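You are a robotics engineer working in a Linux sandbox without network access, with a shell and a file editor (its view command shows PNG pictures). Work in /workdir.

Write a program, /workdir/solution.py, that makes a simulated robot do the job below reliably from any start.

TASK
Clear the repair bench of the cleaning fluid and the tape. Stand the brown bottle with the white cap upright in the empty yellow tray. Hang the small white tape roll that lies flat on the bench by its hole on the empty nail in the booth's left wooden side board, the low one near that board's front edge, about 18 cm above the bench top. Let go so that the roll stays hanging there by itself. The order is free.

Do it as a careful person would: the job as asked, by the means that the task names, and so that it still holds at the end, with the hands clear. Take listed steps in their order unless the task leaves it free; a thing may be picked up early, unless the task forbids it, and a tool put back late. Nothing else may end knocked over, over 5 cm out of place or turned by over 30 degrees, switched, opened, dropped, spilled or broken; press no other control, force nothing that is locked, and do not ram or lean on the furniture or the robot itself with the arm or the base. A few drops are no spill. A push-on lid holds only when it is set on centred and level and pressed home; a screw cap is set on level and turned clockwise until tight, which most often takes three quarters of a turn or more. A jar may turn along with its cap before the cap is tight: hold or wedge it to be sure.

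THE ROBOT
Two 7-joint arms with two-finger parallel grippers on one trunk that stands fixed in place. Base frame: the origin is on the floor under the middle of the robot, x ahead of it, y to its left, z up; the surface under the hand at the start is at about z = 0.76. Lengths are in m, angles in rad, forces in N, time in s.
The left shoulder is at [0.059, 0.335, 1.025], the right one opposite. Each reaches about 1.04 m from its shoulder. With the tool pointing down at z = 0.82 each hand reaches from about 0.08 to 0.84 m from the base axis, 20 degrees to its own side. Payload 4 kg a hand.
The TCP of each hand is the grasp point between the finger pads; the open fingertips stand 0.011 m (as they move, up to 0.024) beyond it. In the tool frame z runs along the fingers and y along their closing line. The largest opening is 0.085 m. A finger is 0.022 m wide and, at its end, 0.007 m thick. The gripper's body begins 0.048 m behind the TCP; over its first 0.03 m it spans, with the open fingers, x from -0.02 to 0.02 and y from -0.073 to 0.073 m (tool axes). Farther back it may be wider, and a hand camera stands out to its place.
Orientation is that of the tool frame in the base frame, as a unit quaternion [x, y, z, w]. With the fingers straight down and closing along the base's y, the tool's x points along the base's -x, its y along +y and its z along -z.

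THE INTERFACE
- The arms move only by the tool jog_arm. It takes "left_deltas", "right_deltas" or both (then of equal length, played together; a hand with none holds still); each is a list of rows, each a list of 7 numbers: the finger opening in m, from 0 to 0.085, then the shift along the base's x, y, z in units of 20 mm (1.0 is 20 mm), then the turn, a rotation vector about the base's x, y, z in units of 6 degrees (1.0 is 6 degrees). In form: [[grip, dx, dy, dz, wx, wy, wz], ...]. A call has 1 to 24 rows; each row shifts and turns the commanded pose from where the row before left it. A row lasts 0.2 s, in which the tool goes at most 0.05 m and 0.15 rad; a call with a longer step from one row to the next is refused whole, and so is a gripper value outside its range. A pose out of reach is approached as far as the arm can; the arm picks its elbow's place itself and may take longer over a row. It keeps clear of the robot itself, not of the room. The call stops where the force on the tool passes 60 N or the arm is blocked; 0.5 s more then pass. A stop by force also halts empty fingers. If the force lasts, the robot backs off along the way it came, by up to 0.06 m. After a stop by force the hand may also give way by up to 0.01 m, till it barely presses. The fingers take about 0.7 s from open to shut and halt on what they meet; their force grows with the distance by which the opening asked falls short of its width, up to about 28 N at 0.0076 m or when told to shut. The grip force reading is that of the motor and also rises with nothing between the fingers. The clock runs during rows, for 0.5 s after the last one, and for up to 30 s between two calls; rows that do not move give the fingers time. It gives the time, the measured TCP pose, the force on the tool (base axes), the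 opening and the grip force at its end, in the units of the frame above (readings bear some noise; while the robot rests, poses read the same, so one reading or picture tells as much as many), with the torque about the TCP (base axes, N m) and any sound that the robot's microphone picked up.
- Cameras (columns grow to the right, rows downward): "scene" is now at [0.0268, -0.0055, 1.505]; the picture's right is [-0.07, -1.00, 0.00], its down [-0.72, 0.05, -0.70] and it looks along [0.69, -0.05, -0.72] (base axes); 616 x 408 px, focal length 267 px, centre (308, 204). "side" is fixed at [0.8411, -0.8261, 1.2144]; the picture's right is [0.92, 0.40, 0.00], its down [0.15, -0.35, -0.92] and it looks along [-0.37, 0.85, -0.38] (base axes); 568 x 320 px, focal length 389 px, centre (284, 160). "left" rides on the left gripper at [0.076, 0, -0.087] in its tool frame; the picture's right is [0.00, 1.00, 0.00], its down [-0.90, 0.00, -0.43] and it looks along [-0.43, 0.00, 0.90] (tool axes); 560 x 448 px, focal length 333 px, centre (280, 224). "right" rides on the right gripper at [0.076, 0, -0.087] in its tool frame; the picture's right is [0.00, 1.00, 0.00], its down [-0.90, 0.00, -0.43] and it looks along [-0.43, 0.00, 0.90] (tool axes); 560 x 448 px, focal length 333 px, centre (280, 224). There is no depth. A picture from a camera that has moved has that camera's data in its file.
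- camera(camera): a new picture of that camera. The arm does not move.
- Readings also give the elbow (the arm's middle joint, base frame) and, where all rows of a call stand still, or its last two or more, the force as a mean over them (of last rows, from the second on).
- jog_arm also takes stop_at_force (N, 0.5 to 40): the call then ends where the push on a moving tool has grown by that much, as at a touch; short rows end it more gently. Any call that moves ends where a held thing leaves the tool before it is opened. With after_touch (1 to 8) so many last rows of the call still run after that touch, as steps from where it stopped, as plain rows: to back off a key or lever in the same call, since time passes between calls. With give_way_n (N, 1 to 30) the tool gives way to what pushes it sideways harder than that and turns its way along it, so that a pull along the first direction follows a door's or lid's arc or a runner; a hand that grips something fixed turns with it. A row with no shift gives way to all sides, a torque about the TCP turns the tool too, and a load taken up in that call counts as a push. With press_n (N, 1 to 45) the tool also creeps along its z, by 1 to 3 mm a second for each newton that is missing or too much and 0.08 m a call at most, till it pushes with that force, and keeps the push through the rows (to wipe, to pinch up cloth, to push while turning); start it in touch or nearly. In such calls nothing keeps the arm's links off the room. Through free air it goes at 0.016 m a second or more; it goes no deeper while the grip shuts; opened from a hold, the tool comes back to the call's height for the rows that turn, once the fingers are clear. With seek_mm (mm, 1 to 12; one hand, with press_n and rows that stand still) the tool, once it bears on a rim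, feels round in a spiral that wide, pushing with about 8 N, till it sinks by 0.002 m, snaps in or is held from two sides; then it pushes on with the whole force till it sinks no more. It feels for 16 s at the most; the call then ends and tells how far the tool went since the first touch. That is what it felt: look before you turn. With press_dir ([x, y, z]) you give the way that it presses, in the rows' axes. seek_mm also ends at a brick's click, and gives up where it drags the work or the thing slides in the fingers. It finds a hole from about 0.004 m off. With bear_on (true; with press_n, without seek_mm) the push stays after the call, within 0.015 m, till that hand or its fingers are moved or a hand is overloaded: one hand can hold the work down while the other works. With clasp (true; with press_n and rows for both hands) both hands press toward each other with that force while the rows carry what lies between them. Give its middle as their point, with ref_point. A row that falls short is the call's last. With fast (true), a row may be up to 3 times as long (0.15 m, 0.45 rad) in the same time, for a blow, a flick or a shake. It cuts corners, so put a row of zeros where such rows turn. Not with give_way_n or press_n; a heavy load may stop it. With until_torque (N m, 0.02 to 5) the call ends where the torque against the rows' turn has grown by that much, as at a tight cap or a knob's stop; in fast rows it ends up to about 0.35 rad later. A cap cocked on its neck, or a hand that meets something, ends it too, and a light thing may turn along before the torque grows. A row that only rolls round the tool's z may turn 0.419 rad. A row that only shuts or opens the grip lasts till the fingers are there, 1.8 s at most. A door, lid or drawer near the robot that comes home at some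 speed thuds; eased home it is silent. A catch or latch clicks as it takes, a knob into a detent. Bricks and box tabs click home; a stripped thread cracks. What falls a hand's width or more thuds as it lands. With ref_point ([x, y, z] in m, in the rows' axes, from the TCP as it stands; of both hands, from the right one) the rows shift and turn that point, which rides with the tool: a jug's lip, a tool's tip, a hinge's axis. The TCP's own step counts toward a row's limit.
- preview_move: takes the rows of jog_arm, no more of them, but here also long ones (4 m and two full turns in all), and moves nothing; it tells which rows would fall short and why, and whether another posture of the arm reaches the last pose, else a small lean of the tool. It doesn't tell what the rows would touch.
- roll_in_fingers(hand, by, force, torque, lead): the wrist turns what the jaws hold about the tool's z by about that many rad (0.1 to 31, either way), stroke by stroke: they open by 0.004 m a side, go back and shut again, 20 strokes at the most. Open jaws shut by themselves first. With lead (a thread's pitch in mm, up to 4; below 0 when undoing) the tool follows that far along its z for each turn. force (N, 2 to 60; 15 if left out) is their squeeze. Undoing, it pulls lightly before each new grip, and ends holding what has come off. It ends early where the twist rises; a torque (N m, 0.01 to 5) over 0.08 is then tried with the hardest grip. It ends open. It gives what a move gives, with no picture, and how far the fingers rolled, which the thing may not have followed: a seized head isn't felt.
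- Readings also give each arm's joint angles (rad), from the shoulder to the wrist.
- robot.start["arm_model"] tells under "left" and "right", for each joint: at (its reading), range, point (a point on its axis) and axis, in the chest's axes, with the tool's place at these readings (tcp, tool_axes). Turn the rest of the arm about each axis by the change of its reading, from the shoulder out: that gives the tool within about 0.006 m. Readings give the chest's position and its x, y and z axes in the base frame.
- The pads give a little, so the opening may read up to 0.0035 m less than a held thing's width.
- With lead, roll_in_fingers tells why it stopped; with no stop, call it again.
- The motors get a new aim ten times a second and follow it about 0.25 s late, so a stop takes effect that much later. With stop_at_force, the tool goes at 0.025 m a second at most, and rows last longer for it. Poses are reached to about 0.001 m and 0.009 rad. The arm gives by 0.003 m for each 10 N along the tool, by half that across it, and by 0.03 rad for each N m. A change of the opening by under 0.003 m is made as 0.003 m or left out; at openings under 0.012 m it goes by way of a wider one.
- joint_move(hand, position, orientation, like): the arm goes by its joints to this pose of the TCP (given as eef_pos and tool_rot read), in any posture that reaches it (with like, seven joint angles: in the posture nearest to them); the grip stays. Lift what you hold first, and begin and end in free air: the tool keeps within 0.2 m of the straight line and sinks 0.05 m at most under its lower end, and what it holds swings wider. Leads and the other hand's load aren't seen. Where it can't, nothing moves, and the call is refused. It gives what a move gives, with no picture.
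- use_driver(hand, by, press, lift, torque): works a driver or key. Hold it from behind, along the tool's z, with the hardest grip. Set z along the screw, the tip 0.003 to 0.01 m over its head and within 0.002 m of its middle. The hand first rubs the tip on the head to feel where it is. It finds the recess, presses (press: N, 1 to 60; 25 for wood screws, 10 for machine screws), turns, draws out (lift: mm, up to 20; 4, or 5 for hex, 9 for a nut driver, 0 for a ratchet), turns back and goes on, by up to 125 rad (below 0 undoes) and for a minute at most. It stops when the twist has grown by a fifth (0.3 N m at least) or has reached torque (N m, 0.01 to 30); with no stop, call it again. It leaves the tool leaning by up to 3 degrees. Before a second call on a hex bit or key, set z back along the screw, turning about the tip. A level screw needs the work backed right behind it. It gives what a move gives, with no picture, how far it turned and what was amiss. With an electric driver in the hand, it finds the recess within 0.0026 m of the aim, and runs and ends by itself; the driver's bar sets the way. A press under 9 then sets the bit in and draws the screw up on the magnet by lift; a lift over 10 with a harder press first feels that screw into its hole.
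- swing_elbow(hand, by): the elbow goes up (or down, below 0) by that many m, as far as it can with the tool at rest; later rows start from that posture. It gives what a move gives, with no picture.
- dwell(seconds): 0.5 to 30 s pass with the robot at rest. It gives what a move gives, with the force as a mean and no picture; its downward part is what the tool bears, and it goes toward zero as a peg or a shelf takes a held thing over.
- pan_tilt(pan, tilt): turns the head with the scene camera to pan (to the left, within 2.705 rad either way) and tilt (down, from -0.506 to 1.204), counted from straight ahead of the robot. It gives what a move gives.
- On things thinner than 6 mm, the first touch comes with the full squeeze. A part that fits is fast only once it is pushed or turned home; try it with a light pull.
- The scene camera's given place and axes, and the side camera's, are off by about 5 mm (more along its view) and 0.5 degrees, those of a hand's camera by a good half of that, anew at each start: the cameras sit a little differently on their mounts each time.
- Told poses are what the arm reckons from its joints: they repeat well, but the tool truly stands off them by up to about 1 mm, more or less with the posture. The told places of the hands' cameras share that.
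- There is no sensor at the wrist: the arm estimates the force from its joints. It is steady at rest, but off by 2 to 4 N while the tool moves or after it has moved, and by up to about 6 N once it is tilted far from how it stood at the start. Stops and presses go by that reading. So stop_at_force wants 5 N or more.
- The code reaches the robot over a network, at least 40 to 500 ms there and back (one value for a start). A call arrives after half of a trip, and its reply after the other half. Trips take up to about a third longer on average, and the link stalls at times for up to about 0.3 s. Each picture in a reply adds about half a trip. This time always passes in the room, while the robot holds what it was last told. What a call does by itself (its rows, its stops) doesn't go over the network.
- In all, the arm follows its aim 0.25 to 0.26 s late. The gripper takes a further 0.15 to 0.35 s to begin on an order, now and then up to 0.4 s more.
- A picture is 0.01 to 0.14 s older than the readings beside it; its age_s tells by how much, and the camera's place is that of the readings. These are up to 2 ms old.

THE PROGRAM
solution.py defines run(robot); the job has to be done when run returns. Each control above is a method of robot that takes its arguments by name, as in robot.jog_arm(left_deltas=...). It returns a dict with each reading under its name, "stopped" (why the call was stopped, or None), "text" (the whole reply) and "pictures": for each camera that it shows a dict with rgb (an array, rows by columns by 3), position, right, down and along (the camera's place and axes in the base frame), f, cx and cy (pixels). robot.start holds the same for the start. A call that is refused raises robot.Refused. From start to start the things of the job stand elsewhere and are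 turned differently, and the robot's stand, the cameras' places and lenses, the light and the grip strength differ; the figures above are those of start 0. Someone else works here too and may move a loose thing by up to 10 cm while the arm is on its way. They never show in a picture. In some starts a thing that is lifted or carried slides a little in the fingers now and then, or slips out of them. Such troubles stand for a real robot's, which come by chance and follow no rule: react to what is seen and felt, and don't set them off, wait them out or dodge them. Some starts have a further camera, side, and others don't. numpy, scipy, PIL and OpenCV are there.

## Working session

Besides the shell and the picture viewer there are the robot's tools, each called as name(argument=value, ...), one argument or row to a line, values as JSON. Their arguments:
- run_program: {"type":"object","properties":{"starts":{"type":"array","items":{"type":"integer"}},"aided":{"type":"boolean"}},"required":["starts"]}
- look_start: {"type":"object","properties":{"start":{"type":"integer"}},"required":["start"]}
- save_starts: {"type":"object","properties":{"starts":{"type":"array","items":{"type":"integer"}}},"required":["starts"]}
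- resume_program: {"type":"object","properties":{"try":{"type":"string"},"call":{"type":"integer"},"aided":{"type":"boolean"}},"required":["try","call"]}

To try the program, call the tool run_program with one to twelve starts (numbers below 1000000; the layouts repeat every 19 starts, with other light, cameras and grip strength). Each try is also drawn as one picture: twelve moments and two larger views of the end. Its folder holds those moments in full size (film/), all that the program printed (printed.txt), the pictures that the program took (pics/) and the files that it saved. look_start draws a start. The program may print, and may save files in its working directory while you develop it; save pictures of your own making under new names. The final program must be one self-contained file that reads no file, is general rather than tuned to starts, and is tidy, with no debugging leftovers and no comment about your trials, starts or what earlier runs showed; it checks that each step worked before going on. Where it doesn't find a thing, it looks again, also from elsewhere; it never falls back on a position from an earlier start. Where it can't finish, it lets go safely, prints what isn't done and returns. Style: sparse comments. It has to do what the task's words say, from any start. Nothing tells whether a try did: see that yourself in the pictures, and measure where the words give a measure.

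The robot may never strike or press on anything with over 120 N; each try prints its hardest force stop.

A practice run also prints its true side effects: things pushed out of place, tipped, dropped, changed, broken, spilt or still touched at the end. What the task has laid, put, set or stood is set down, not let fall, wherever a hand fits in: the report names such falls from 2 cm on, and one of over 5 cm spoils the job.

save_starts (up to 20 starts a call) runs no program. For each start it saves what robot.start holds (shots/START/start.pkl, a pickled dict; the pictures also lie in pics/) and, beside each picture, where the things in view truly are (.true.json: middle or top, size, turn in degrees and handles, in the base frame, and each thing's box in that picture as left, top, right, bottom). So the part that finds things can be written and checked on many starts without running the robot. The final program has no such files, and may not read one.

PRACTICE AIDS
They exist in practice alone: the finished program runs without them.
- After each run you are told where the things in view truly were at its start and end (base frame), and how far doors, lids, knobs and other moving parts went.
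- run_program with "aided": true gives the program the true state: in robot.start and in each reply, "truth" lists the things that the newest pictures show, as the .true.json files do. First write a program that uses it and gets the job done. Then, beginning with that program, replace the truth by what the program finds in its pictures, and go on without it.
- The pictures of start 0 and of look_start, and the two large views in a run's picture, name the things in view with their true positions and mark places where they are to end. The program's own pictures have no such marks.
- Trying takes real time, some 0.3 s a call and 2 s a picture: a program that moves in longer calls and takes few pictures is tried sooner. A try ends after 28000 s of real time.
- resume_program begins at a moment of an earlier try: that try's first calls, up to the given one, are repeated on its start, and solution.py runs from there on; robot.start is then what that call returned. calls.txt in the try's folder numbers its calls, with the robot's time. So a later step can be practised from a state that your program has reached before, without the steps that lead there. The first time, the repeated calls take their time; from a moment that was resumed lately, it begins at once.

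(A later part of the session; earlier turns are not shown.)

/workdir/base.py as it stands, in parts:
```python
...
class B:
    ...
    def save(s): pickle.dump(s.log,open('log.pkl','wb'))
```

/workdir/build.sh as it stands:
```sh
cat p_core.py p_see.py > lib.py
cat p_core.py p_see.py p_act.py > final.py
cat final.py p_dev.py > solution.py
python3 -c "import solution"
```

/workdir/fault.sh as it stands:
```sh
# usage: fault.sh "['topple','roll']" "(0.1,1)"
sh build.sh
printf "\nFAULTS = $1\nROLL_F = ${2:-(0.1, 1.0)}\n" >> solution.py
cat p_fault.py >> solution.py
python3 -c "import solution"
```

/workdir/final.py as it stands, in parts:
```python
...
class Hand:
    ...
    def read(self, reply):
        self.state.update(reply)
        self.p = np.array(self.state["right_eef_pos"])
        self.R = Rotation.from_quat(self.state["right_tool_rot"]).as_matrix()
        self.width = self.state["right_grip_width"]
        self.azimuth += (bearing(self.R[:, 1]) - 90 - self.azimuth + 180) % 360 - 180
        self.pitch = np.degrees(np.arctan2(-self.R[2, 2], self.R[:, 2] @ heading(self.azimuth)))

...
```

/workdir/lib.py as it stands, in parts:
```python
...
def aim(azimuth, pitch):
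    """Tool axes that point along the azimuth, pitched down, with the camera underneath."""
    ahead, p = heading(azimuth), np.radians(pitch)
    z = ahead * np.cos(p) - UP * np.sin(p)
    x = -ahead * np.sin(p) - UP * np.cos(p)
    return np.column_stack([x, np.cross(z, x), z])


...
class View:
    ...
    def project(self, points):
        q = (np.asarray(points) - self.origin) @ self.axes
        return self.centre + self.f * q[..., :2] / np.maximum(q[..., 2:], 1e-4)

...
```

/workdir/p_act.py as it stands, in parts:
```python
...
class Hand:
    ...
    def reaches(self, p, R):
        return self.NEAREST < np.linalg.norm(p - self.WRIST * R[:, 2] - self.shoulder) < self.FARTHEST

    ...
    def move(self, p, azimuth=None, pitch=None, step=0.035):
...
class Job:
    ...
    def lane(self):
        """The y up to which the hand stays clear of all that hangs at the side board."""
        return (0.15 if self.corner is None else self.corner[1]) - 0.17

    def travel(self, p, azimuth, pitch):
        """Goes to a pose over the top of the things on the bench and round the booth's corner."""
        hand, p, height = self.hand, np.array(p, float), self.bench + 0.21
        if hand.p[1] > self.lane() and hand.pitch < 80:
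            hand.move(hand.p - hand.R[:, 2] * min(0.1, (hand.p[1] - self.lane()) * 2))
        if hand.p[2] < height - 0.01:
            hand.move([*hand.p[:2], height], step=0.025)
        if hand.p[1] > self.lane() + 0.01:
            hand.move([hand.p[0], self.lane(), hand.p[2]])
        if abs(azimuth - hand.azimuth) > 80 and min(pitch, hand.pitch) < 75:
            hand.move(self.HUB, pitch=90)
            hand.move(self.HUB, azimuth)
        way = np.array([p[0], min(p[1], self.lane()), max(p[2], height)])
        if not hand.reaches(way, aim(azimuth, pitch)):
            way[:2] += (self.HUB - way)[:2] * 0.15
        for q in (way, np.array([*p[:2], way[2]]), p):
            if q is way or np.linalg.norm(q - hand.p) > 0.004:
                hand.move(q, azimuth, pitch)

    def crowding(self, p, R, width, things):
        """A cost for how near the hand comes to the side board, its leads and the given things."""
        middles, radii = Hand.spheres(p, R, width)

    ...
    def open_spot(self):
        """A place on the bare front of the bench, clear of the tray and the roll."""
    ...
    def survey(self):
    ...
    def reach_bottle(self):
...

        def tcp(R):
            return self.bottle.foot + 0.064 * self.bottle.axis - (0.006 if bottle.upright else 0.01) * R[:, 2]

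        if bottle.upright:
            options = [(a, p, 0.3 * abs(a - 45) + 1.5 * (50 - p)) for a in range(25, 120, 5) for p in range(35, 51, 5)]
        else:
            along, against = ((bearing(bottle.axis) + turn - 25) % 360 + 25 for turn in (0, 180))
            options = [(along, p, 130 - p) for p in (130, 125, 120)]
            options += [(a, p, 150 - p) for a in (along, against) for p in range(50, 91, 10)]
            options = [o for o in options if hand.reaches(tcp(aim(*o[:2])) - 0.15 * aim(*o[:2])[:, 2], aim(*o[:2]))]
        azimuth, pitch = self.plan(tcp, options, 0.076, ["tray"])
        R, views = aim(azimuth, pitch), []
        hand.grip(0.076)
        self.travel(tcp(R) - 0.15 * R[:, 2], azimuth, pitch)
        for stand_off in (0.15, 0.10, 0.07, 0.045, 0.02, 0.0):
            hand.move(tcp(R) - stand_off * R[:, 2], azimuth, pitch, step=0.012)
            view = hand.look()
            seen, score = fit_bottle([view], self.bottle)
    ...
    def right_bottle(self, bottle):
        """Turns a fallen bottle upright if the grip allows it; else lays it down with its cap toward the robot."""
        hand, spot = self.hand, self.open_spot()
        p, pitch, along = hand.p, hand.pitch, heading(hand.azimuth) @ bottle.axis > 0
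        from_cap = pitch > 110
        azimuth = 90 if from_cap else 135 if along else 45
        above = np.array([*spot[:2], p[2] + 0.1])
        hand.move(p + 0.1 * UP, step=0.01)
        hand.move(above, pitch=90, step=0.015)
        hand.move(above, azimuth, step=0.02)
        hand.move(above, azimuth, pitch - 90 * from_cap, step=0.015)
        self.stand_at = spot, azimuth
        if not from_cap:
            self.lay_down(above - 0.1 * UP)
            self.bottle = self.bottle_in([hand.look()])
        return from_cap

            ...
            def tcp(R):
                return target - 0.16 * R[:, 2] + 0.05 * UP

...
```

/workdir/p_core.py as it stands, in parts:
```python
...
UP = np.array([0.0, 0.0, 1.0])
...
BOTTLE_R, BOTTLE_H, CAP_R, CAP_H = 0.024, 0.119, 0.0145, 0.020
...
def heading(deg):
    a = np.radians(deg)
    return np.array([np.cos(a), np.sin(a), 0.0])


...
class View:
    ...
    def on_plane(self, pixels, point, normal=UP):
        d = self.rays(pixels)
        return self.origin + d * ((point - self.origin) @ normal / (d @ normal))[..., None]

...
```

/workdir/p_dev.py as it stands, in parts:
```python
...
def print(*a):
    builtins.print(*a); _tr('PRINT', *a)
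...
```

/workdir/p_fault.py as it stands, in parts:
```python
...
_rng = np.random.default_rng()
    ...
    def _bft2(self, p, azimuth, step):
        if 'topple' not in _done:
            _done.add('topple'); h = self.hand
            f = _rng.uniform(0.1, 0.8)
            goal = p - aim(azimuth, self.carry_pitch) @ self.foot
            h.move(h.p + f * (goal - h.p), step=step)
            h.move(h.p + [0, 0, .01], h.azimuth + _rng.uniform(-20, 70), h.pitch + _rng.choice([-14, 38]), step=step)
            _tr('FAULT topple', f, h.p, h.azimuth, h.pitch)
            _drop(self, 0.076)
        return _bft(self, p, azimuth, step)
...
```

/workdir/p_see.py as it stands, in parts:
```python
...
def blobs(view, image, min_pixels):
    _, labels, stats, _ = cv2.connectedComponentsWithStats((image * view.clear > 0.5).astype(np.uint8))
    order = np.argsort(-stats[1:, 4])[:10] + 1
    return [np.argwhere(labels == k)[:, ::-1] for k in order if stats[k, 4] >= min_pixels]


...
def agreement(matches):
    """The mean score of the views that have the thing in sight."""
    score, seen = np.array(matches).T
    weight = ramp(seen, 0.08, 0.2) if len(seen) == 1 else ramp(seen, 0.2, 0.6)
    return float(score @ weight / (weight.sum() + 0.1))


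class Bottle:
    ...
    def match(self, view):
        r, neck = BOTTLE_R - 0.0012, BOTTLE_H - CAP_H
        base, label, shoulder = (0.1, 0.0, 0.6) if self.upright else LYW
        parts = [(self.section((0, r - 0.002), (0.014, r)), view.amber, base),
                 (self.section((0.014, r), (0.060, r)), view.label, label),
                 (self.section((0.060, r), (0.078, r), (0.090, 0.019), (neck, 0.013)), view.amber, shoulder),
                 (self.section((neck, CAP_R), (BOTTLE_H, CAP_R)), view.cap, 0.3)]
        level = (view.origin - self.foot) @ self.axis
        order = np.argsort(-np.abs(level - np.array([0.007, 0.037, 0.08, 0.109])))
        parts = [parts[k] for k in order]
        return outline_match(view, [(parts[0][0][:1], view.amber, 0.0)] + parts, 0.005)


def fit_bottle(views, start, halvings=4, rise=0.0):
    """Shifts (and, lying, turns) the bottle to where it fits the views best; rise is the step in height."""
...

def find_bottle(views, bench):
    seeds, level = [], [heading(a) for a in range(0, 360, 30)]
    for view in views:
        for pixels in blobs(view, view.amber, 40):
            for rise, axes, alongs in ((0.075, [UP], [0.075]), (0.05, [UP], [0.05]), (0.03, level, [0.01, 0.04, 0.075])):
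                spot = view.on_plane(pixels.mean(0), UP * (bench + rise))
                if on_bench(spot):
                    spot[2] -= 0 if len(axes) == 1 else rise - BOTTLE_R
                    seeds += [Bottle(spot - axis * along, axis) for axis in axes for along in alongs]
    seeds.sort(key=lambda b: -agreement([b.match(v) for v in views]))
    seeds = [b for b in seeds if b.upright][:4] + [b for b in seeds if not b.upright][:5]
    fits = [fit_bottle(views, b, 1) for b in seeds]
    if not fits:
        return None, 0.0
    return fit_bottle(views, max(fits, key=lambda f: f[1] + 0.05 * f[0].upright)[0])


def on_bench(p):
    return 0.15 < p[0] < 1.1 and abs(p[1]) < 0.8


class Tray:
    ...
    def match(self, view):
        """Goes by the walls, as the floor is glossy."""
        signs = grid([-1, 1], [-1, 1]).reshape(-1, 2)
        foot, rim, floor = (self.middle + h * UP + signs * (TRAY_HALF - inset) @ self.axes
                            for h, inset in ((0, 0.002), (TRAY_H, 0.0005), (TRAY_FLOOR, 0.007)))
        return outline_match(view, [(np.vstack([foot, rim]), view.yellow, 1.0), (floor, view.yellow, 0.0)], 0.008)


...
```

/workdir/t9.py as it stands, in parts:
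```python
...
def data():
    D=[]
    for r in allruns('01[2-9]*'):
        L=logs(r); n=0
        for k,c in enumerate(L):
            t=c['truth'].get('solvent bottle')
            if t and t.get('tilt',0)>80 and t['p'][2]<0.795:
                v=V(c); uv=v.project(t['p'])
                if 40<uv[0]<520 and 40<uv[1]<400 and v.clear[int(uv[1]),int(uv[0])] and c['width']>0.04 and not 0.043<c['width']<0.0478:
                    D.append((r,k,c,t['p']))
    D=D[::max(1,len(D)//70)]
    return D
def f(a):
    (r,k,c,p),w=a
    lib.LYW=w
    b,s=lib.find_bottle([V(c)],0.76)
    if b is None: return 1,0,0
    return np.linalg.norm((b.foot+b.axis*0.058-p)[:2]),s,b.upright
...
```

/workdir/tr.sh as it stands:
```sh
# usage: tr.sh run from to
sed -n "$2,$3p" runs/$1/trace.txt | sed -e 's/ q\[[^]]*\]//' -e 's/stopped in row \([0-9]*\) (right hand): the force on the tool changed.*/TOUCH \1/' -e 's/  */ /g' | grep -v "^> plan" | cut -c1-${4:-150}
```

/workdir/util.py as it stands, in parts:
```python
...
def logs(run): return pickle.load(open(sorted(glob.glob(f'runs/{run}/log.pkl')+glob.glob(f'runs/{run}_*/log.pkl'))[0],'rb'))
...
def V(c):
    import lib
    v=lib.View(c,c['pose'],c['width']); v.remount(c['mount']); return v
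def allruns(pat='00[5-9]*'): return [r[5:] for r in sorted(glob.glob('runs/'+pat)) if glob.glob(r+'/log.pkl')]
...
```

```bash
cd /workdir && python3 - <<'E'
s=open('p_see.py').read()
a=s.index("def find_bottle(views, bench):"); b=s.index("def on_bench(p):")
s=s[:a]+'''def find_bottle(views, bench):
    """The best fit of a standing bottle or, if that is poor, of a fallen one; and its score."""
    def best_of(poses, patches, tried):
        seeds = [Bottle(view.on_plane(pixels.mean(0), UP * (bench + height)) - along * axis, axis)
                 for view in views for pixels in blobs(view, view.amber, 40)[:patches] for axis, along, height in poses]
        seeds = sorted((b for b in seeds if on_bench(b.foot)), key=lambda b: -agreement([b.match(v) for v in views]))
        fits = [fit_bottle(views, b, 1) for b in seeds[:tried]]
        return fit_bottle(views, max(fits, key=lambda f: f[1])[0]) if fits else (None, 0.0)

    standing = best_of([(UP, h, h) for h in (0.05, 0.075)], 10, 4)
    if standing[1] > 0.65:
        return standing
    fallen = best_of([(heading(a), along, BOTTLE_R) for a in range(0, 360, 15) for along in (0.01, 0.035, 0.06, 0.08)], 2, 10)
    return fallen if fallen[1] > max(standing[1] + LYH, 0.55) else standing


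'''+s[b:]
open('p_see.py','w').write(s)
t=open('t9.py').read().replace("lib.LYW=w","lib.LYW=w; lib.LYH=.1").replace("Pool(8)","Pool(2)").replace("    D=D[::max(1,len(D)//70)]","    D=[d for i,d in enumerate(D) if not any(e[0]==d[0] and np.linalg.norm(e[2]['position']-d[2]['position'])<.01 and np.linalg.norm(e[3]-d[3])<.005 for e in D[:i])]")
open('t9.py','w').write(t)
E
sh build.sh; time OMP_NUM_THREADS=1 timeout 570 python3 t9.py "[(.25,.25,.25),(.2,.3,.25),(.25,.3,.3)]"
```

```text
66
(0.25, 0.25, 0.25) ok 59 ok>.5 59 bad>.5 1 badup 0 ok scores [0.62 0.71 0.76] bad [0.3  0.47 0.57] err 0.0013
(0.2, 0.3, 0.25) ok 58 ok>.5 58 bad>.5 3 badup 0 ok scores [0.62 0.73 0.77] bad [0.39 0.61 0.63] err 0.0015
(0.25, 0.3, 0.3) ok 60 ok>.5 60 bad>.5 4 badup 0 ok scores [0.63 0.77 0.83] bad [0.59 0.64 0.66] err 0.0014
real	2m22.551s
user	4m32.714s
sys	0m1.009s
```

```bash
cd /workdir && sed -i 's/else LYW/else (0.25, 0.25, 0.25)/; s/standing\[1\] + LYH/standing[1] + 0.1/' p_see.py && python3 - <<'E'
s=open('p_act.py').read()
def rep(a,b):
    global s
    assert s.count(a)==1,(s.count(a),a)
    s=s.replace(a,b)
rep("""        if abs(azimuth - hand.azimuth) > 80 and min(pitch, hand.pitch) < 75:
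            hand.move(self.HUB, pitch=90)
            hand.move(self.HUB, azimuth)
        way = np.array([p[0], min(p[1], self.lane()), max(p[2], height)])
        if not hand.reaches(way, aim(azimuth, pitch)):
            way[:2] += (self.HUB - way)[:2] * 0.15
""","""        way = np.array([p[0], min(p[1], self.lane()), max(p[2], height)])
        if not hand.reaches(way, aim(azimuth, pitch)):
            way[:2] += (self.HUB - way)[:2] * 0.15
        between = np.linspace([*hand.p, hand.azimuth, hand.pitch], [*way, azimuth, pitch], 7)[1:-1]
        swings = abs(azimuth - hand.azimuth) > 80 and min(pitch, hand.pitch) < 75
        if swings or not all(hand.reaches(q[:3], aim(*q[3:])) for q in between):
            hand.move((hand.p + self.HUB) / 2)
            hand.move(self.HUB, pitch=90)
            hand.move(self.HUB, azimuth)
""")
rep("""            options = [(along, p, 130 - p) for p in (130, 125, 120)]
            options += [(a, p, 150 - p) for a in (along, against) for p in range(50, 91, 10)]
""","""            options = [(a, p, 50 + abs(p - 70) + 0.2 * a) for a in (along, against) for p in range(50, 91, 10)]
            if along < 190 and tcp(np.eye(3))[0] < self.open_spot()[0] + 0.12:
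                options += [(along, p, 130 - p) for p in (130, 125, 120)]
""")
rep("azimuth = 90 if from_cap else 135 if along else 45","azimuth = 90 if from_cap else 135 if along else 315")
open('p_act.py','w').write(s)
E
sh build.sh; cat > t12.py <<'E'
from util import *
import lib, sys
from multiprocessing import Pool
def f(r):
    L=logs(r); out=[]
    def one(vs,t,tag):
        b,s=lib.find_bottle(vs,0.76)
        out.append((r,tag,1 if b is None else np.linalg.norm((b.foot-t['p'])[:2]),s,b is not None and b.upright))
    one(survey(L),L[7]['truth']['solvent bottle'],'S')
    for k in range(7,len(L),5):
        c=L[k]; t=c['truth'].get('solvent bottle'); v=V(c); uv=v.project(t['p'])
        if t.get('tilt',0)<10 and t['p'][2]<0.825 and 40<uv[0]<520 and 40<uv[1]<400 and v.clear[int(uv[1]),int(uv[0])] and not 0.043<c['width']<0.0478: one([v],t,k)
    return out
if __name__=='__main__':
    with Pool(2) as P: R=sum(P.map(f,allruns('00[78]*')+allruns('01[23]*')),[])
    print(len(R), 'survey min', min(x[3] for x in R if x[1]=='S'))
    for x in R:
        if not x[4] or x[2]>0.015 or x[3]<0.5: print(x[0][-7:],x[1],'%.3f %.2f'%x[2:4],x[4],end=' | ')
E
time OMP_NUM_THREADS=1 timeout 570 python3 t12.py
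```

```text
161 survey min 0.6869103850387946
start31 12 0.002 0.50 True | start32 12 0.003 0.46 True | start33 292 0.074 0.25 True | start34 12 0.065 0.00 True | start36 12 0.031 0.27 True | start37 12 0.002 0.50 True | start32 12 0.002 0.48 True | start37 12 0.034 0.26 True | start39 12 0.001 0.49 True | start40 12 0.033 0.23 True | start41 12 0.724 0.00 True | start42 12 0.024 0.38 True | start43 12 0.027 0.28 True | start44 12 0.977 0.00 True | start52 27 0.002 0.49 True | start53 12 0.001 0.50 True | start55 27 0.008 0.38 True | start56 12 0.002 0.47 True | start56 17 0.030 0.62 True | start56 27 0.004 0.49 True | start58 12 0.002 0.50 True | start60 12 0.209 0.00 True | start61 12 0.001 0.47 True | 
real	1m22.989s
user	2m34.224s
sys	0m2.888s
```

```bash
cd /workdir && sed -i 's/135 if along else 315/135 if along else 300/' p_act.py && python3 - <<'E'
f=open('p_fault.py').read()
f=f.replace("if 'topple' not in _done:","if 'topple' not in _done and np.linalg.norm((p - self.tray.middle)[:2]) < 0.01:")
f=f.replace("f = _rng.uniform(0.1, 0.8)","f = _rng.uniform(0.3, 0.85)")
f=f.replace("h.azimuth + _rng.uniform(-20, 70), h.pitch + _rng.choice([-14, 38])","_rng.uniform(25, 120), h.pitch + _rng.choice([-20, 55])")
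open('p_fault.py','w').write(f)
E
sh fault.sh "['topple','roll']" "(0.05,1.0)"
```

```text
(no output)
```

run_program(
  starts=[62,63,64,65,66,67],
  aided=true,
)

```text
start 62: the program ran to its end; ended at 280 s after 203 calls; force stops 0; side effects: none; picture: runs/014_start62/film.png
truly, at the start (base frame, m): solvent bottle middle [0.741, -0.01, 0.818], turned 161.0 degrees; yellow parts tray top [0.767, -0.268, 0.763], turned -177.0 degrees; paper tape roll middle [0.525, -0.05, 0.767], turned -90.0 degrees; paper tape roll nail top [0.741, 0.185, 0.936], turned 0.0 degrees; charging lead middle [0.683, 0.168, 1.067]; charging lead middle [0.684, 0.186, 1.068]; charging lead plug middle [0.681, 0.168, 0.919], turned 0.0 degrees; charging lead plug middle [0.683, 0.186, 0.922], turned 3.0 degrees; broken headset band middle [0.73, 0.142, 1.064], turned -90.0 degrees; string middle [0.699, 0.198, 0.927]; earbud middle [0.771, 0.117, 1.019], turned 117.0 degrees; earbud cord middle [0.77, 0.118, 1.117]; charging lead middle [0.805, 0.128, 1.001]; solvent bottle cap middle [0.741, -0.01, 0.869], turned 161.0 degrees; charging lead middle [0.818, 0.148, 1.004]; data cable plug middle [0.691, 0.083, 0.764], turned 15.0 degrees
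truly, at the end (base frame, m): solvent bottle middle [0.771, -0.281, 0.822], turned 116.0 degrees; yellow parts tray top [0.769, -0.28, 0.763], turned -175.0 degrees; paper tape roll middle [0.742, 0.185, 0.923], turned 0.0 degrees; paper tape roll nail top [0.741, 0.185, 0.936], turned 0.0 degrees; data cable middle [0.65, -0.157, 0.762]; solvent bottle cap middle [0.771, -0.281, 0.873], turned 116.0 degrees; charging lead middle [0.683, 0.168, 1.067]; broken headset band middle [0.73, 0.142, 1.064], turned -90.0 degrees; charging lead middle [0.684, 0.186, 1.068]; earbud middle [0.771, 0.117, 1.019], turned 117.0 degrees; earbud cord middle [0.77, 0.118, 1.117]; charging lead plug middle [0.681, 0.168, 0.919], turned 0.0 degrees; charging lead plug middle [0.683, 0.186, 0.922], turned 3.0 degrees; charging lead middle [0.805, 0.128, 1.001]; string middle [0.699, 0.198, 0.927]; tweezer leg middle [0.792, -0.151, 0.764], turned to -0.0 degrees (shut 0.0, open 3.0)
truly, parts that move: tweezer leg turns from 0 (shut) to 3 (open) degrees: -0 at the start, -0 to -0 on the way, -0 at the end; display flex connector turns from 0 (shut) to 115 (open) degrees: -0 at the start, -0 to -0 on the way, -0 at the end; battery flex connector turns from 0 (shut) to 115 (open) degrees: -0 at the start, -0 to -0 on the way, -0 at the end; soldering station dial turns from 0 (shut) to 140 (open) degrees: 0 at the start, 0 to 0 on the way, 0 at the end
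Trying again: induced drop
While recovering: the arm fell short of its aim
While recovering: the arm fell short of its aim
Trying again: the arm fell short of its aim
While recovering: the arm fell short of its aim
While recovering: the arm fell short of its aim
Trying again: it slipped out of the fingers
The bottle stands in the tray.
The tape roll hangs on the nail.

start 63: the program ran to its end; ended at 595 s after 335 calls; force stops 0; side effects: none; picture: runs/014_start63/film.png
truly, at the start (base frame, m): solvent bottle middle [0.867, 0.122, 0.818], turned -90.0 degrees; yellow parts tray top [0.482, -0.265, 0.763], turned 165.0 degrees; paper tape roll middle [0.475, 0.0, 0.767], turned -90.0 degrees; paper tape roll nail top [0.691, 0.235, 0.936], turned 0.0 degrees; charging lead middle [0.633, 0.218, 1.067]; charging lead middle [0.634, 0.236, 1.068]; broken headset band middle [0.68, 0.192, 1.064], turned -90.0 degrees; charging lead plug middle [0.631, 0.218, 0.919], turned 0.0 degrees; charging lead plug middle [0.633, 0.236, 0.922], turned 3.0 degrees; string middle [0.649, 0.248, 0.927]; parts tray middle [0.482, -0.265, 0.77], turned 165.0 degrees; earbud cord middle [0.72, 0.168, 1.117]; earbud middle [0.721, 0.167, 1.019], turned 117.0 degrees; data cable middle [0.6, -0.107, 0.762]; charging lead middle [0.755, 0.178, 1.001]; sim tray middle [0.663, -0.304, 0.761], turned -169.0 degrees
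truly, at the end (base frame, m): solvent bottle middle [0.481, -0.264, 0.822], turned -85.0 degrees; yellow parts tray top [0.482, -0.265, 0.763], turned 165.0 degrees; paper tape roll middle [0.671, 0.068, 0.776], turned 1.0 degrees; paper tape roll nail top [0.691, 0.235, 0.936], turned 0.0 degrees; solvent bottle cap middle [0.481, -0.264, 0.873], turned -85.0 degrees; data cable middle [0.6, -0.107, 0.762]; parts tray middle [0.482, -0.265, 0.77], turned 165.0 degrees; sim tray middle [0.663, -0.304, 0.761], turned -169.0 degrees; broken headset band middle [0.68, 0.192, 1.064], turned -90.0 degrees; earbud middle [0.721, 0.167, 1.019], turned 117.0 degrees; charging lead middle [0.633, 0.218, 1.067]; earbud cord middle [0.72, 0.168, 1.117]; tweezer leg middle [0.742, -0.101, 0.764], turned to -0.0 degrees (shut 0.0, open 3.0); charging lead middle [0.634, 0.236, 1.068]; tweezers middle [0.747, -0.088, 0.761], turned 68.0 degrees; speaker module middle [0.751, -0.152, 0.763], turned -155.0 degrees
truly, parts that move: soldering station dial turns from 0 (shut) to 140 (open) degrees: 0 at the start, 0 to 0 on the way, 0 at the end; tweezer leg turns from 0 (shut) to 3 (open) degrees: -0 at the start, -0 to -0 on the way, -0 at the end; display flex connector turns from 0 (shut) to 115 (open) degrees: -0 at the start, -0 to -0 on the way, -0 at the end
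Trying again: induced drop
Trying again: it slipped out of the fingers
Trying again: induced drop
Trying again: the tape roll is not to be seen
Trying again: the tape roll is not to be seen
Trying again: the tape roll is not to be seen
Trying again: the tape roll is not to be seen
Trying again: the tape roll is not to be seen
Trying again: the tape roll is not to be seen
The bottle stands in the tray.
Not done: the tape roll is not on the nail.

start 64: the program ran to its end; ended at 213 s after 156 calls; force stops 0; side effects: none; picture: runs/014_start64/film.png
truly, at the start (base frame, m): solvent bottle middle [0.711, -0.024, 0.818], turned 36.0 degrees; yellow parts tray top [0.524, -0.303, 0.763], turned -54.0 degrees; paper tape roll middle [0.475, -0.05, 0.767], turned -90.0 degrees; paper tape roll nail top [0.691, 0.185, 0.936], turned 0.0 degrees; charging lead middle [0.633, 0.168, 1.067]; charging lead middle [0.634, 0.186, 1.068]; broken headset band middle [0.68, 0.142, 1.064], turned -90.0 degrees; charging lead plug middle [0.633, 0.186, 0.922], turned 3.0 degrees; charging lead plug middle [0.631, 0.168, 0.919], turned 0.0 degrees; string middle [0.649, 0.198, 0.927]; earbud cord middle [0.72, 0.118, 1.117]; earbud middle [0.721, 0.117, 1.019], turned 117.0 degrees; charging lead middle [0.755, 0.128, 1.001]; parts tray middle [0.524, -0.303, 0.77], turned -54.0 degrees; data cable middle [0.6, -0.157, 0.762]; charging lead middle [0.768, 0.148, 1.004]
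truly, at the end (base frame, m): solvent bottle middle [0.521, -0.304, 0.822], turned 72.0 degrees; yellow parts tray top [0.524, -0.303, 0.763], turned -54.0 degrees; paper tape roll middle [0.691, 0.185, 0.923], turned -180.0 degrees; paper tape roll nail top [0.691, 0.185, 0.936], turned 0.0 degrees; solvent bottle cap middle [0.521, -0.304, 0.873], turned 72.0 degrees; data cable middle [0.6, -0.157, 0.762]; broken headset band middle [0.68, 0.142, 1.064], turned -90.0 degrees; charging lead middle [0.633, 0.168, 1.067]; parts tray middle [0.524, -0.303, 0.77], turned -54.0 degrees; earbud middle [0.721, 0.117, 1.019], turned 117.0 degrees; earbud cord middle [0.72, 0.118, 1.117]; charging lead middle [0.634, 0.186, 1.068]; charging lead plug middle [0.631, 0.168, 0.919], turned 0.0 degrees; charging lead middle [0.755, 0.128, 1.001]; charging lead plug middle [0.633, 0.186, 0.922], turned 3.0 degrees; tweezer leg middle [0.742, -0.151, 0.764], turned to -0.0 degrees (shut 0.0, open 3.0)
truly, parts that move: tweezer leg turns from 0 (shut) to 3 (open) degrees: -0 at the start, -0 to -0 on the way, -0 at the end; display flex connector turns from 0 (shut) to 115 (open) degrees: -0 at the start, -0 to -0 on the way, -0 at the end; battery flex connector turns from 0 (shut) to 115 (open) degrees: -0 at the start, -0 to -0 on the way, -0 at the end; soldering station dial turns from 0 (shut) to 140 (open) degrees: 0 at the start, 0 to 0 on the way, 0 at the end
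Trying again: induced drop
Trying again: induced drop
The bottle stands in the tray.
The tape roll hangs on the nail.

start 65: the program ran to its end; ended at 277 s after 226 calls; force stops 0; side effects: none; picture: runs/014_start65/film.png
truly, at the start (base frame, m): solvent bottle middle [0.817, 0.122, 0.818], turned -90.0 degrees; yellow parts tray top [0.462, -0.111, 0.763], turned -150.0 degrees; paper tape roll middle [0.425, 0.0, 0.767], turned -90.0 degrees; paper tape roll nail top [0.641, 0.235, 0.936], turned 0.0 degrees; charging lead middle [0.584, 0.236, 1.068]; charging lead middle [0.583, 0.218, 1.067]; broken headset band middle [0.63, 0.192, 1.064], turned -90.0 degrees; charging lead plug middle [0.583, 0.236, 0.922], turned 3.0 degrees; string middle [0.599, 0.248, 0.927]; charging lead plug middle [0.581, 0.218, 0.919], turned 0.0 degrees; earbud cord middle [0.67, 0.168, 1.117]; earbud middle [0.671, 0.167, 1.019], turned 117.0 degrees; charging lead middle [0.705, 0.178, 1.001]; charging lead middle [0.723, 0.237, 0.993]; charging lead middle [0.718, 0.198, 1.004]; charging lead middle [0.727, 0.225, 1.001]
truly, at the end (base frame, m): solvent bottle middle [0.461, -0.112, 0.822], turned -19.0 degrees; yellow parts tray top [0.462, -0.111, 0.763], turned -150.0 degrees; paper tape roll middle [0.642, 0.235, 0.923], turned 180.0 degrees; paper tape roll nail top [0.641, 0.235, 0.936], turned 0.0 degrees; solvent bottle cap middle [0.461, -0.112, 0.873], turned -19.0 degrees; parts tray middle [0.462, -0.111, 0.77], turned -150.0 degrees; data cable middle [0.55, -0.107, 0.762]; charging lead middle [0.584, 0.236, 1.068]; charging lead middle [0.583, 0.218, 1.067]; earbud middle [0.671, 0.167, 1.019], turned 117.0 degrees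; tweezer leg middle [0.692, -0.101, 0.764], turned to -0.0 degrees (shut 0.0, open 3.0); earbud cord middle [0.67, 0.168, 1.117]; broken headset band middle [0.63, 0.192, 1.064], turned -90.0 degrees; tweezers middle [0.697, -0.088, 0.761], turned 68.0 degrees; speaker module middle [0.701, -0.152, 0.763], turned -155.0 degrees; pry spatula middle [0.716, -0.149, 0.76], turned -161.0 degrees
truly, parts that move: tweezer leg turns from 0 (shut) to 3 (open) degrees: -0 at the start, -0 to -0 on the way, -0 at the end; soldering station dial turns from 0 (shut) to 140 (open) degrees: 0 at the start, 0 to 0 on the way, 0 at the end; display flex connector turns from 0 (shut) to 115 (open) degrees: -0 at the start, -0 to -0 on the way, -0 at the end
Trying again: the bottle has slid in the fingers
While recovering: it slipped out of the fingers
Trying again: induced drop
Trying again: it slipped out of the fingers
Trying again: it slipped out of the fingers
Trying again: induced drop
The bottle stands in the tray.
The tape roll hangs on the nail.

start 66: the program ran to its end; ended at 2610 s after 2220 calls; force stops 0; side effects: solvent bottle tipped; solvent bottle was dropped, not set down; paper tape was dropped, not set down; picture: runs/014_start66/film.png
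truly, at the start (base frame, m): solvent bottle middle [0.767, 0.122, 0.818], turned -90.0 degrees; yellow parts tray top [0.575, -0.116, 0.763], turned -89.0 degrees; paper tape roll middle [0.375, 0.0, 0.767], turned -90.0 degrees; paper tape roll nail top [0.591, 0.235, 0.936], turned 0.0 degrees; charging lead middle [0.534, 0.236, 1.068]; charging lead middle [0.533, 0.218, 1.067]; broken headset band middle [0.58, 0.192, 1.064], turned -90.0 degrees; earbud cord middle [0.62, 0.168, 1.117]; charging lead plug middle [0.533, 0.236, 0.922], turned 3.0 degrees; charging lead plug middle [0.531, 0.218, 0.919], turned 0.0 degrees; string middle [0.549, 0.248, 0.927]; earbud middle [0.621, 0.167, 1.019], turned 117.0 degrees; data cable middle [0.5, -0.107, 0.762]; charging lead middle [0.655, 0.178, 1.001]; charging lead middle [0.668, 0.198, 1.004]; charging lead middle [0.679, 0.168, 1.031]
truly, at the end (base frame, m): solvent bottle middle [0.534, -0.065, 0.799], turned -141.0 degrees; yellow parts tray top [0.558, -0.106, 0.763], turned -91.0 degrees; paper tape roll middle [0.635, 0.043, 0.767], turned 160.0 degrees; paper tape roll nail top [0.591, 0.235, 0.936], turned 0.0 degrees; solvent bottle cap middle [0.51, -0.022, 0.811], turned -141.0 degrees; data cable middle [0.5, -0.107, 0.762]; parts tray middle [0.558, -0.106, 0.77], turned -91.0 degrees; charging lead middle [0.534, 0.236, 1.068]; charging lead middle [0.533, 0.218, 1.067]; tweezer leg middle [0.642, -0.101, 0.764], turned to -0.0 degrees (shut 0.0, open 3.0); earbud middle [0.621, 0.167, 1.019], turned 117.0 degrees; speaker module middle [0.652, -0.152, 0.763], turned -154.0 degrees; tweezers middle [0.647, -0.088, 0.761], turned 68.0 degrees; earbud cord middle [0.62, 0.168, 1.117]; broken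 headset band middle [0.58, 0.192, 1.064], turned -90.0 degrees; pry spatula middle [0.668, -0.149, 0.76], turned -160.0 degrees
truly, parts that move: tweezer leg turns from 0 (shut) to 3 (open) degrees: -0 at the start, -0 to -0 on the way, -0 at the end; soldering station dial turns from 0 (shut) to 140 (open) degrees: 0 at the start, 0 to 0 on the way, 0 at the end; display flex connector turns from 0 (shut) to 115 (open) degrees: -0 at the start, -0 to -0 on the way, -0 at the end; battery flex connector turns from 0 (shut) to 115 (open) degrees: -0 at the start, -0 to -0 on the way, -0 at the end
Trying again: induced drop
Trying again: the bottle could not be got into the tray
Trying again: the bottle could not be got into the tray
Trying again: the bottle could not be got into the tray
Trying again: the bottle could not be got into the tray
Trying again: the bottle could not be got into the tray
Trying again: the bottle could not be got into the tray
Trying again: the bottle could not be got into the tray
Trying again: induced drop
Trying again: it slipped out of the fingers
Trying again: stopped in row 7 (right hand): the arm was blocked; the commanded pose is now the measured one
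Trying again: stopped in row 1 (right hand): the arm was blocked (hand on something outside); the commanded pose is now the measured one
Trying again: stopped in row 1 (right hand): the arm was blocked (hand on something outside); the commanded pose is now the measured one
Trying again: stopped in row 1 (right hand): the arm was blocked (hand on something outside); the commanded pose is now the measured one
Trying again: stopped in row 1 (right hand): the arm was blocked (hand on something outside); the commanded pose is now the measured one
Trying again: stopped in row 1 (right hand): the arm was blocked (hand on something outside); the commanded pose is now the measured one
Trying again: the bottle could not be got into the tray
Trying again: the bottle could not be got into the tray
Trying again: the bottle could not be got into the tray
Trying again: the bottle could not be got into the tray
Trying again: the bottle could not be got into the tray
Trying again: the bottle could not be got into the tray
Trying again: the bottle could not be got into the tray
Trying again: the bottle could not be got into the tray
Not done: the bottle is not in the tray.
Not done: the tape roll is not on the nail.

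start 67: the program ran to its end; ended at 218 s after 152 calls; force stops 0; side effects: none; picture: runs/014_start67/film.png
truly, at the start (base frame, m): solvent bottle middle [0.867, 0.172, 0.818], turned -90.0 degrees; yellow parts tray top [0.529, -0.207, 0.763], turned -64.0 degrees; paper tape roll middle [0.475, 0.05, 0.767], turned -90.0 degrees; paper tape roll nail top [0.691, 0.285, 0.936], turned 0.0 degrees; charging lead middle [0.633, 0.268, 1.067]; charging lead middle [0.634, 0.286, 1.068]; broken headset band middle [0.68, 0.242, 1.064], turned -90.0 degrees; charging lead plug middle [0.631, 0.268, 0.919], turned 0.0 degrees; charging lead plug middle [0.633, 0.286, 0.922], turned 3.0 degrees; earbud cord middle [0.72, 0.218, 1.117]; string middle [0.649, 0.298, 0.927]; earbud middle [0.721, 0.217, 1.019], turned 117.0 degrees; charging lead middle [0.755, 0.228, 1.001]; parts tray middle [0.529, -0.207, 0.77], turned -64.0 degrees; charging lead middle [0.768, 0.248, 1.004]; charging lead middle [0.779, 0.218, 1.031]
truly, at the end (base frame, m): solvent bottle middle [0.513, -0.223, 0.822], turned -109.0 degrees; yellow parts tray top [0.513, -0.223, 0.763], turned -54.0 degrees; paper tape roll middle [0.692, 0.285, 0.923], turned 1.0 degrees; paper tape roll nail top [0.691, 0.285, 0.936], turned 0.0 degrees; solvent bottle cap middle [0.513, -0.223, 0.873], turned -109.0 degrees; parts tray middle [0.513, -0.223, 0.77], turned -54.0 degrees; data cable middle [0.601, -0.057, 0.762]; charging lead middle [0.634, 0.286, 1.068]; data cable USB plug middle [0.604, -0.331, 0.764], turned -90.0 degrees; charging lead middle [0.633, 0.268, 1.067]; stencil pouch middle [0.719, -0.24, 0.761], turned -179.0 degrees; speaker module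 middle [0.751, -0.102, 0.763], turned -155.0 degrees; soldering station middle [0.711, -0.312, 0.783], turned -90.0 degrees; tweezer leg middle [0.742, -0.051, 0.764], turned to -0.0 degrees (shut 0.0, open 3.0); tweezers middle [0.747, -0.038, 0.761], turned 68.0 degrees; pry spatula middle [0.766, -0.099, 0.76], turned -161.0 degrees
truly, parts that move: soldering station dial turns from 0 (shut) to 140 (open) degrees: 0 at the start, 0 to 0 on the way, 0 at the end; tweezer leg turns from 0 (shut) to 3 (open) degrees: -0 at the start, -0 to -0 on the way, -0 at the end; display flex connector turns from 0 (shut) to 115 (open) degrees: -0 at the start, -0 to -0 on the way, -0 at the end
Trying again: induced drop
Trying again: induced drop
The bottle stands in the tray.
The tape roll hangs on the nail.
```

```bash
cd /workdir && for s in 62 63 64 65 66 67; do echo == $s rb=$(grep -c "> right_bottle" runs/014_start$s/trace.txt) $(grep -A12 FAULT runs/014_start$s/trace.txt | grep -E "true (solvent|paper tape roll \[)" | cut -c14-80); done; echo; n=$(grep -n "FAULT topple" runs/014_start66/trace.txt | cut -d: -f1); sh tr.sh 014_start66 $n $((n+60)) 100 | grep -v -E "^[0-9]+ \[|look" | head -32; grep -B2 -m2 "fell short" runs/014_start62/trace.txt | cut -c1-210;  grep -B3 -m2 "PRINT.*blocked" runs/014_start66/trace.txt | cut -c1-170
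```

```text
== 62 rb=2 solvent bottle [ 0.727 -0.133 0.784] 90 -180.0
== 63 rb=1 solvent bottle [ 0.573 -0.141 0.784] 90 1.0 paper tape roll [0.671 0.068 0.776] 90 1.0
== 64 rb=0 solvent bottle [ 0.621 -0.135 0.82 ] 5 72.0 paper tape roll [ 0.483 -0.033 0.767] 0 -108.0
== 65 rb=0 solvent bottle [0.614 0.008 0.818] 0 -36.0 paper tape roll [0.518 0.088 0.767] 0 -108.0
== 66 rb=0 solvent bottle [ 0.534 -0.065 0.799] 77 -141.0 paper tape roll [0.574 0.048 0.767] 180 130.0
== 67 rb=1 solvent bottle [ 0.547 -0.136 0.784] 90 51.0 paper tape roll [0.507 0.066 0.767] 0 -90.0

FAULT topple 0.7935839200465706 [ 0.6009 -0.081 0.8954] 82.76065162704194 105.1271332522814
 true solvent bottle [ 0.534 -0.065 0.799] 77 -141.0
 true yellow parts tray [ 0.558 -0.106 0.763] None -91.0
PRINT Trying again: induced drop
> recover
 find_bottle (Bottle([ 0.7665 -0.0472 0.7626],up),0.290)
> search
 find_bottle (Bottle([ 0.5616 -0.1101 0.7866],121),0.665)
< search Bottle([ 0.5616 -0.1101 0.7866],121)
> bottle_stands_in_tray
< plan (45,65)
< plan (85,65)
 fit_bottle (Bottle([ 0.5581 -0.103 0.7866],113),0.595)
 fit_tray (Tray([ 0.5584 -0.1059 0.7626],88),0.830)
< bottle_stands_in_tray False
> reach_bottle
> open_spot
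< open_spot [ 0.3765 -0.12 0.7626]
< plan (113.125,70)
 fit_bottle (Bottle([ 0.5558 -0.1022 0.7866],118),0.659)
 fit_bottle (Bottle([ 0.5557 -0.0909 0.7866],122),0.578)
 fit_bottle (Bottle([ 0.5552 -0.0923 0.7866],122),0.607)
 fit_bottle (Bottle([ 0.5543 -0.0861 0.7866],123),0.580)
 fit_bottle (Bottle([ 0.5542 -0.0884 0.7866],122),0.600)
 fit_bottle (Bottle([ 0.5585 -0.0751 0.7866],128),0.563)
 find_bottle (Bottle([ 0.5589 -0.0976 0.7866],122),0.611)
< reach_bottle False
> bottle_stands_in_tray
< plan (45,65)
63 [ 0.7518 -0.1853  0.8954] 56/92 w0.0768 q[ 0.2  1.3  0.7  0.1 -0.6  1.8 -2.4] F[0.1, 0.7, 0.4]   right hand out of reach, approached as far as the arm can: row 1 (row 1: joint 4 at its end (1 is at the shoul
64 [ 0.7504 -0.1851  0.9006] 56/92 w0.0768 q[ 0.2  1.3  0.7  0.  -0.6  1.8 -2.4] F[1.2, 0.5, 0.0]   right hand out of reach, approached as far as the arm can: row 1 (row 1: joint 4 at its end (1 is at the shoul
PRINT While recovering: the arm fell short of its aim
--
66 [ 0.7485 -0.1858  0.9054] 56/92 w0.0768 q[ 0.2  1.3  0.7  0.1 -0.7  1.8 -2.4] F[1.0, -1.0, 0.8]   right hand out of reach, approached as far as the arm can: row 1 (row 1: joint 4 at its end (1 is at the shou
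68 [ 0.7472 -0.1847  0.916 ] 56/92 w0.0768 q[ 0.2  1.3  0.7  0.  -0.7  1.9 -2.4] F[-0.1, -1.4, 1.1]   right hand out of reach, approached as far as the arm can: row 2 (row 2: joint 4 at its end (1 is at the sho
PRINT While recovering: the arm fell short of its aim
1331 [ 0.5009 -0.1404  1.0604] 45/90 w0.0603 q[ 1.   0.6  1.1  1.3 -0.5  1.5 -2.4] F[2.3, 0.9, 0.0]   
1335 [ 0.4997 -0.1399  1.0596] 150/90 w0.0603 q[ 0.8  0.4  0.6  1.3 -0.2  1.5 -0.7] F[1.3, 0.6, -0.8]   
1337 [0.6254 0.0425 0.975 ] 150/109 w0.0603 q[ 0.9  0.9  0.6  0.8 -0.2  1.4 -1.1] F[1.6, -0.8, -1.9]  stopped in row 7 (right hand): the arm was blocked; the commanded po
PRINT Trying again: stopped in row 7 (right hand): the arm was blocked; the commanded pose is now the measured one
--
1342 [0.6313 0.0426 0.9763] 150/110 w0.0603 q[ 0.9  0.9  0.6  0.8 -0.2  1.4 -1.1] F[1.1, -0.4, -1.6]   
1343 [0.6313 0.0434 0.9763] 150/110 w0.0603 q[ 0.9  0.9  0.6  0.8 -0.2  1.4 -1.1] F[0.5, -0.1, -1.6]   
1344 [0.6322 0.0433 0.9768] 150/110 w0.0603 q[ 0.9  0.9  0.6  0.8 -0.2  1.4 -1.1] F[0.6, 0.7, -2.7]  stopped in row 1 (right hand): the arm was blocked (hand on something
PRINT Trying again: stopped in row 1 (right hand): the arm was blocked (hand on something outside); the commanded pose is now the measured one
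```

```bash
cd /workdir && python3 - <<'E'
import glob,re
for f in sorted(glob.glob('runs/0*/trace.txt')):
    L=open(f).read().split('\n'); 
    for i,l in enumerate(L):
        if l.startswith('PRINT') and 'slipped' in l:
            j=i-1
            while not re.match(r'\d+ \[',L[j]): j-=1
            k=j-1; n=0
            while k>0:
                m=re.match(r'(\d+) \[.* w([\d.]+)',L[k])
                if m:
                    if abs(float(m[2])-.0307)>.003 and abs(float(m[2])-.0467)>.003: break
                    w=float(m[2]); t0=int(m[1])
                k-=1
            m=re.match(r'(\d+) \[(.*?)\] (\S+)',L[j]); print(f[5:-10].replace('_start',':'),'R' if w<.04 else 'B','dt',int(m[1])-t0,'z%.2f'%float(m[2].split()[2]),m[3],end=' | ')
E
ls runs/014_start66/film
```

```text
006:21 B dt 21 z0.89 45/35 | 006:28 B dt 2 z0.89 45/50 | 006:48 B dt 2 z0.89 40/40 | 007:30 B dt 2 z0.89 45/50 | 007:30 B dt 9 z0.84 90/110 | 007:31 B dt 10 z0.94 90/110 | 007:33 B dt 914 z0.92 55/40 | 007:35 B dt 11 z0.90 90/110 | 008:36 B dt 4 z0.90 45/50 | 008:38 B dt 2 z0.88 45/45 | 008:45 B dt 15 z0.97 90/110 | 012:52 B dt 2 z0.89 45/50 | 012:53 B dt 3 z0.88 45/50 | 012:53 B dt 18 z1.06 90/90 | 013:56 B dt 2 z0.89 45/50 | 013:59 B dt 3 z0.88 45/50 | 013:60 B dt 2 z0.85 222/130 | 013:60 B dt 10 z0.84 90/110 | 014:62 B dt 12 z0.97 90/110 | 014:63 B dt 11 z0.84 90/110 | 014:65 B dt 12 z0.87 45/49 | 014:65 B dt 4 z0.88 50/50 | 014:65 B dt 4 z0.91 45/50 | 014:66 B dt 21 z1.01 90/41 | 00_0s.png
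01_80s.png
02_134s.png
03_263s.png
04_404s.png
05_686s.png
06_847s.png
07_1156s.png
08_1424s.png
09_1942s.png
10_2269s.png
11_2610s.png
```

```bash
cd /workdir && python3 -c "
from PIL import Image
a=Image.open('runs/014_start66/film/08_1424s.png').convert('RGB'); b=Image.open('start0/pics/000_side.png').convert('RGB')
im=Image.new('RGB',(a.width+b.width,max(a.height,b.height))); im.paste(a,(0,0)); im.paste(b,(a.width,0)); im.save('v/a.png')"; grep -E "^14[12][0-9] " runs/014_start66/trace.txt | cut -c1-50 | tail -3
```

```text
1426 [ 0.5502 -0.1694  1.0207] 85/65 w0.0764 q[ 0.
1427 [ 0.5505 -0.1697  1.0206] 85/65 w0.0764 q[ 0.
1429 [ 0.5555 -0.0937  0.9718] 114/70 w0.0764 q[ 0
```

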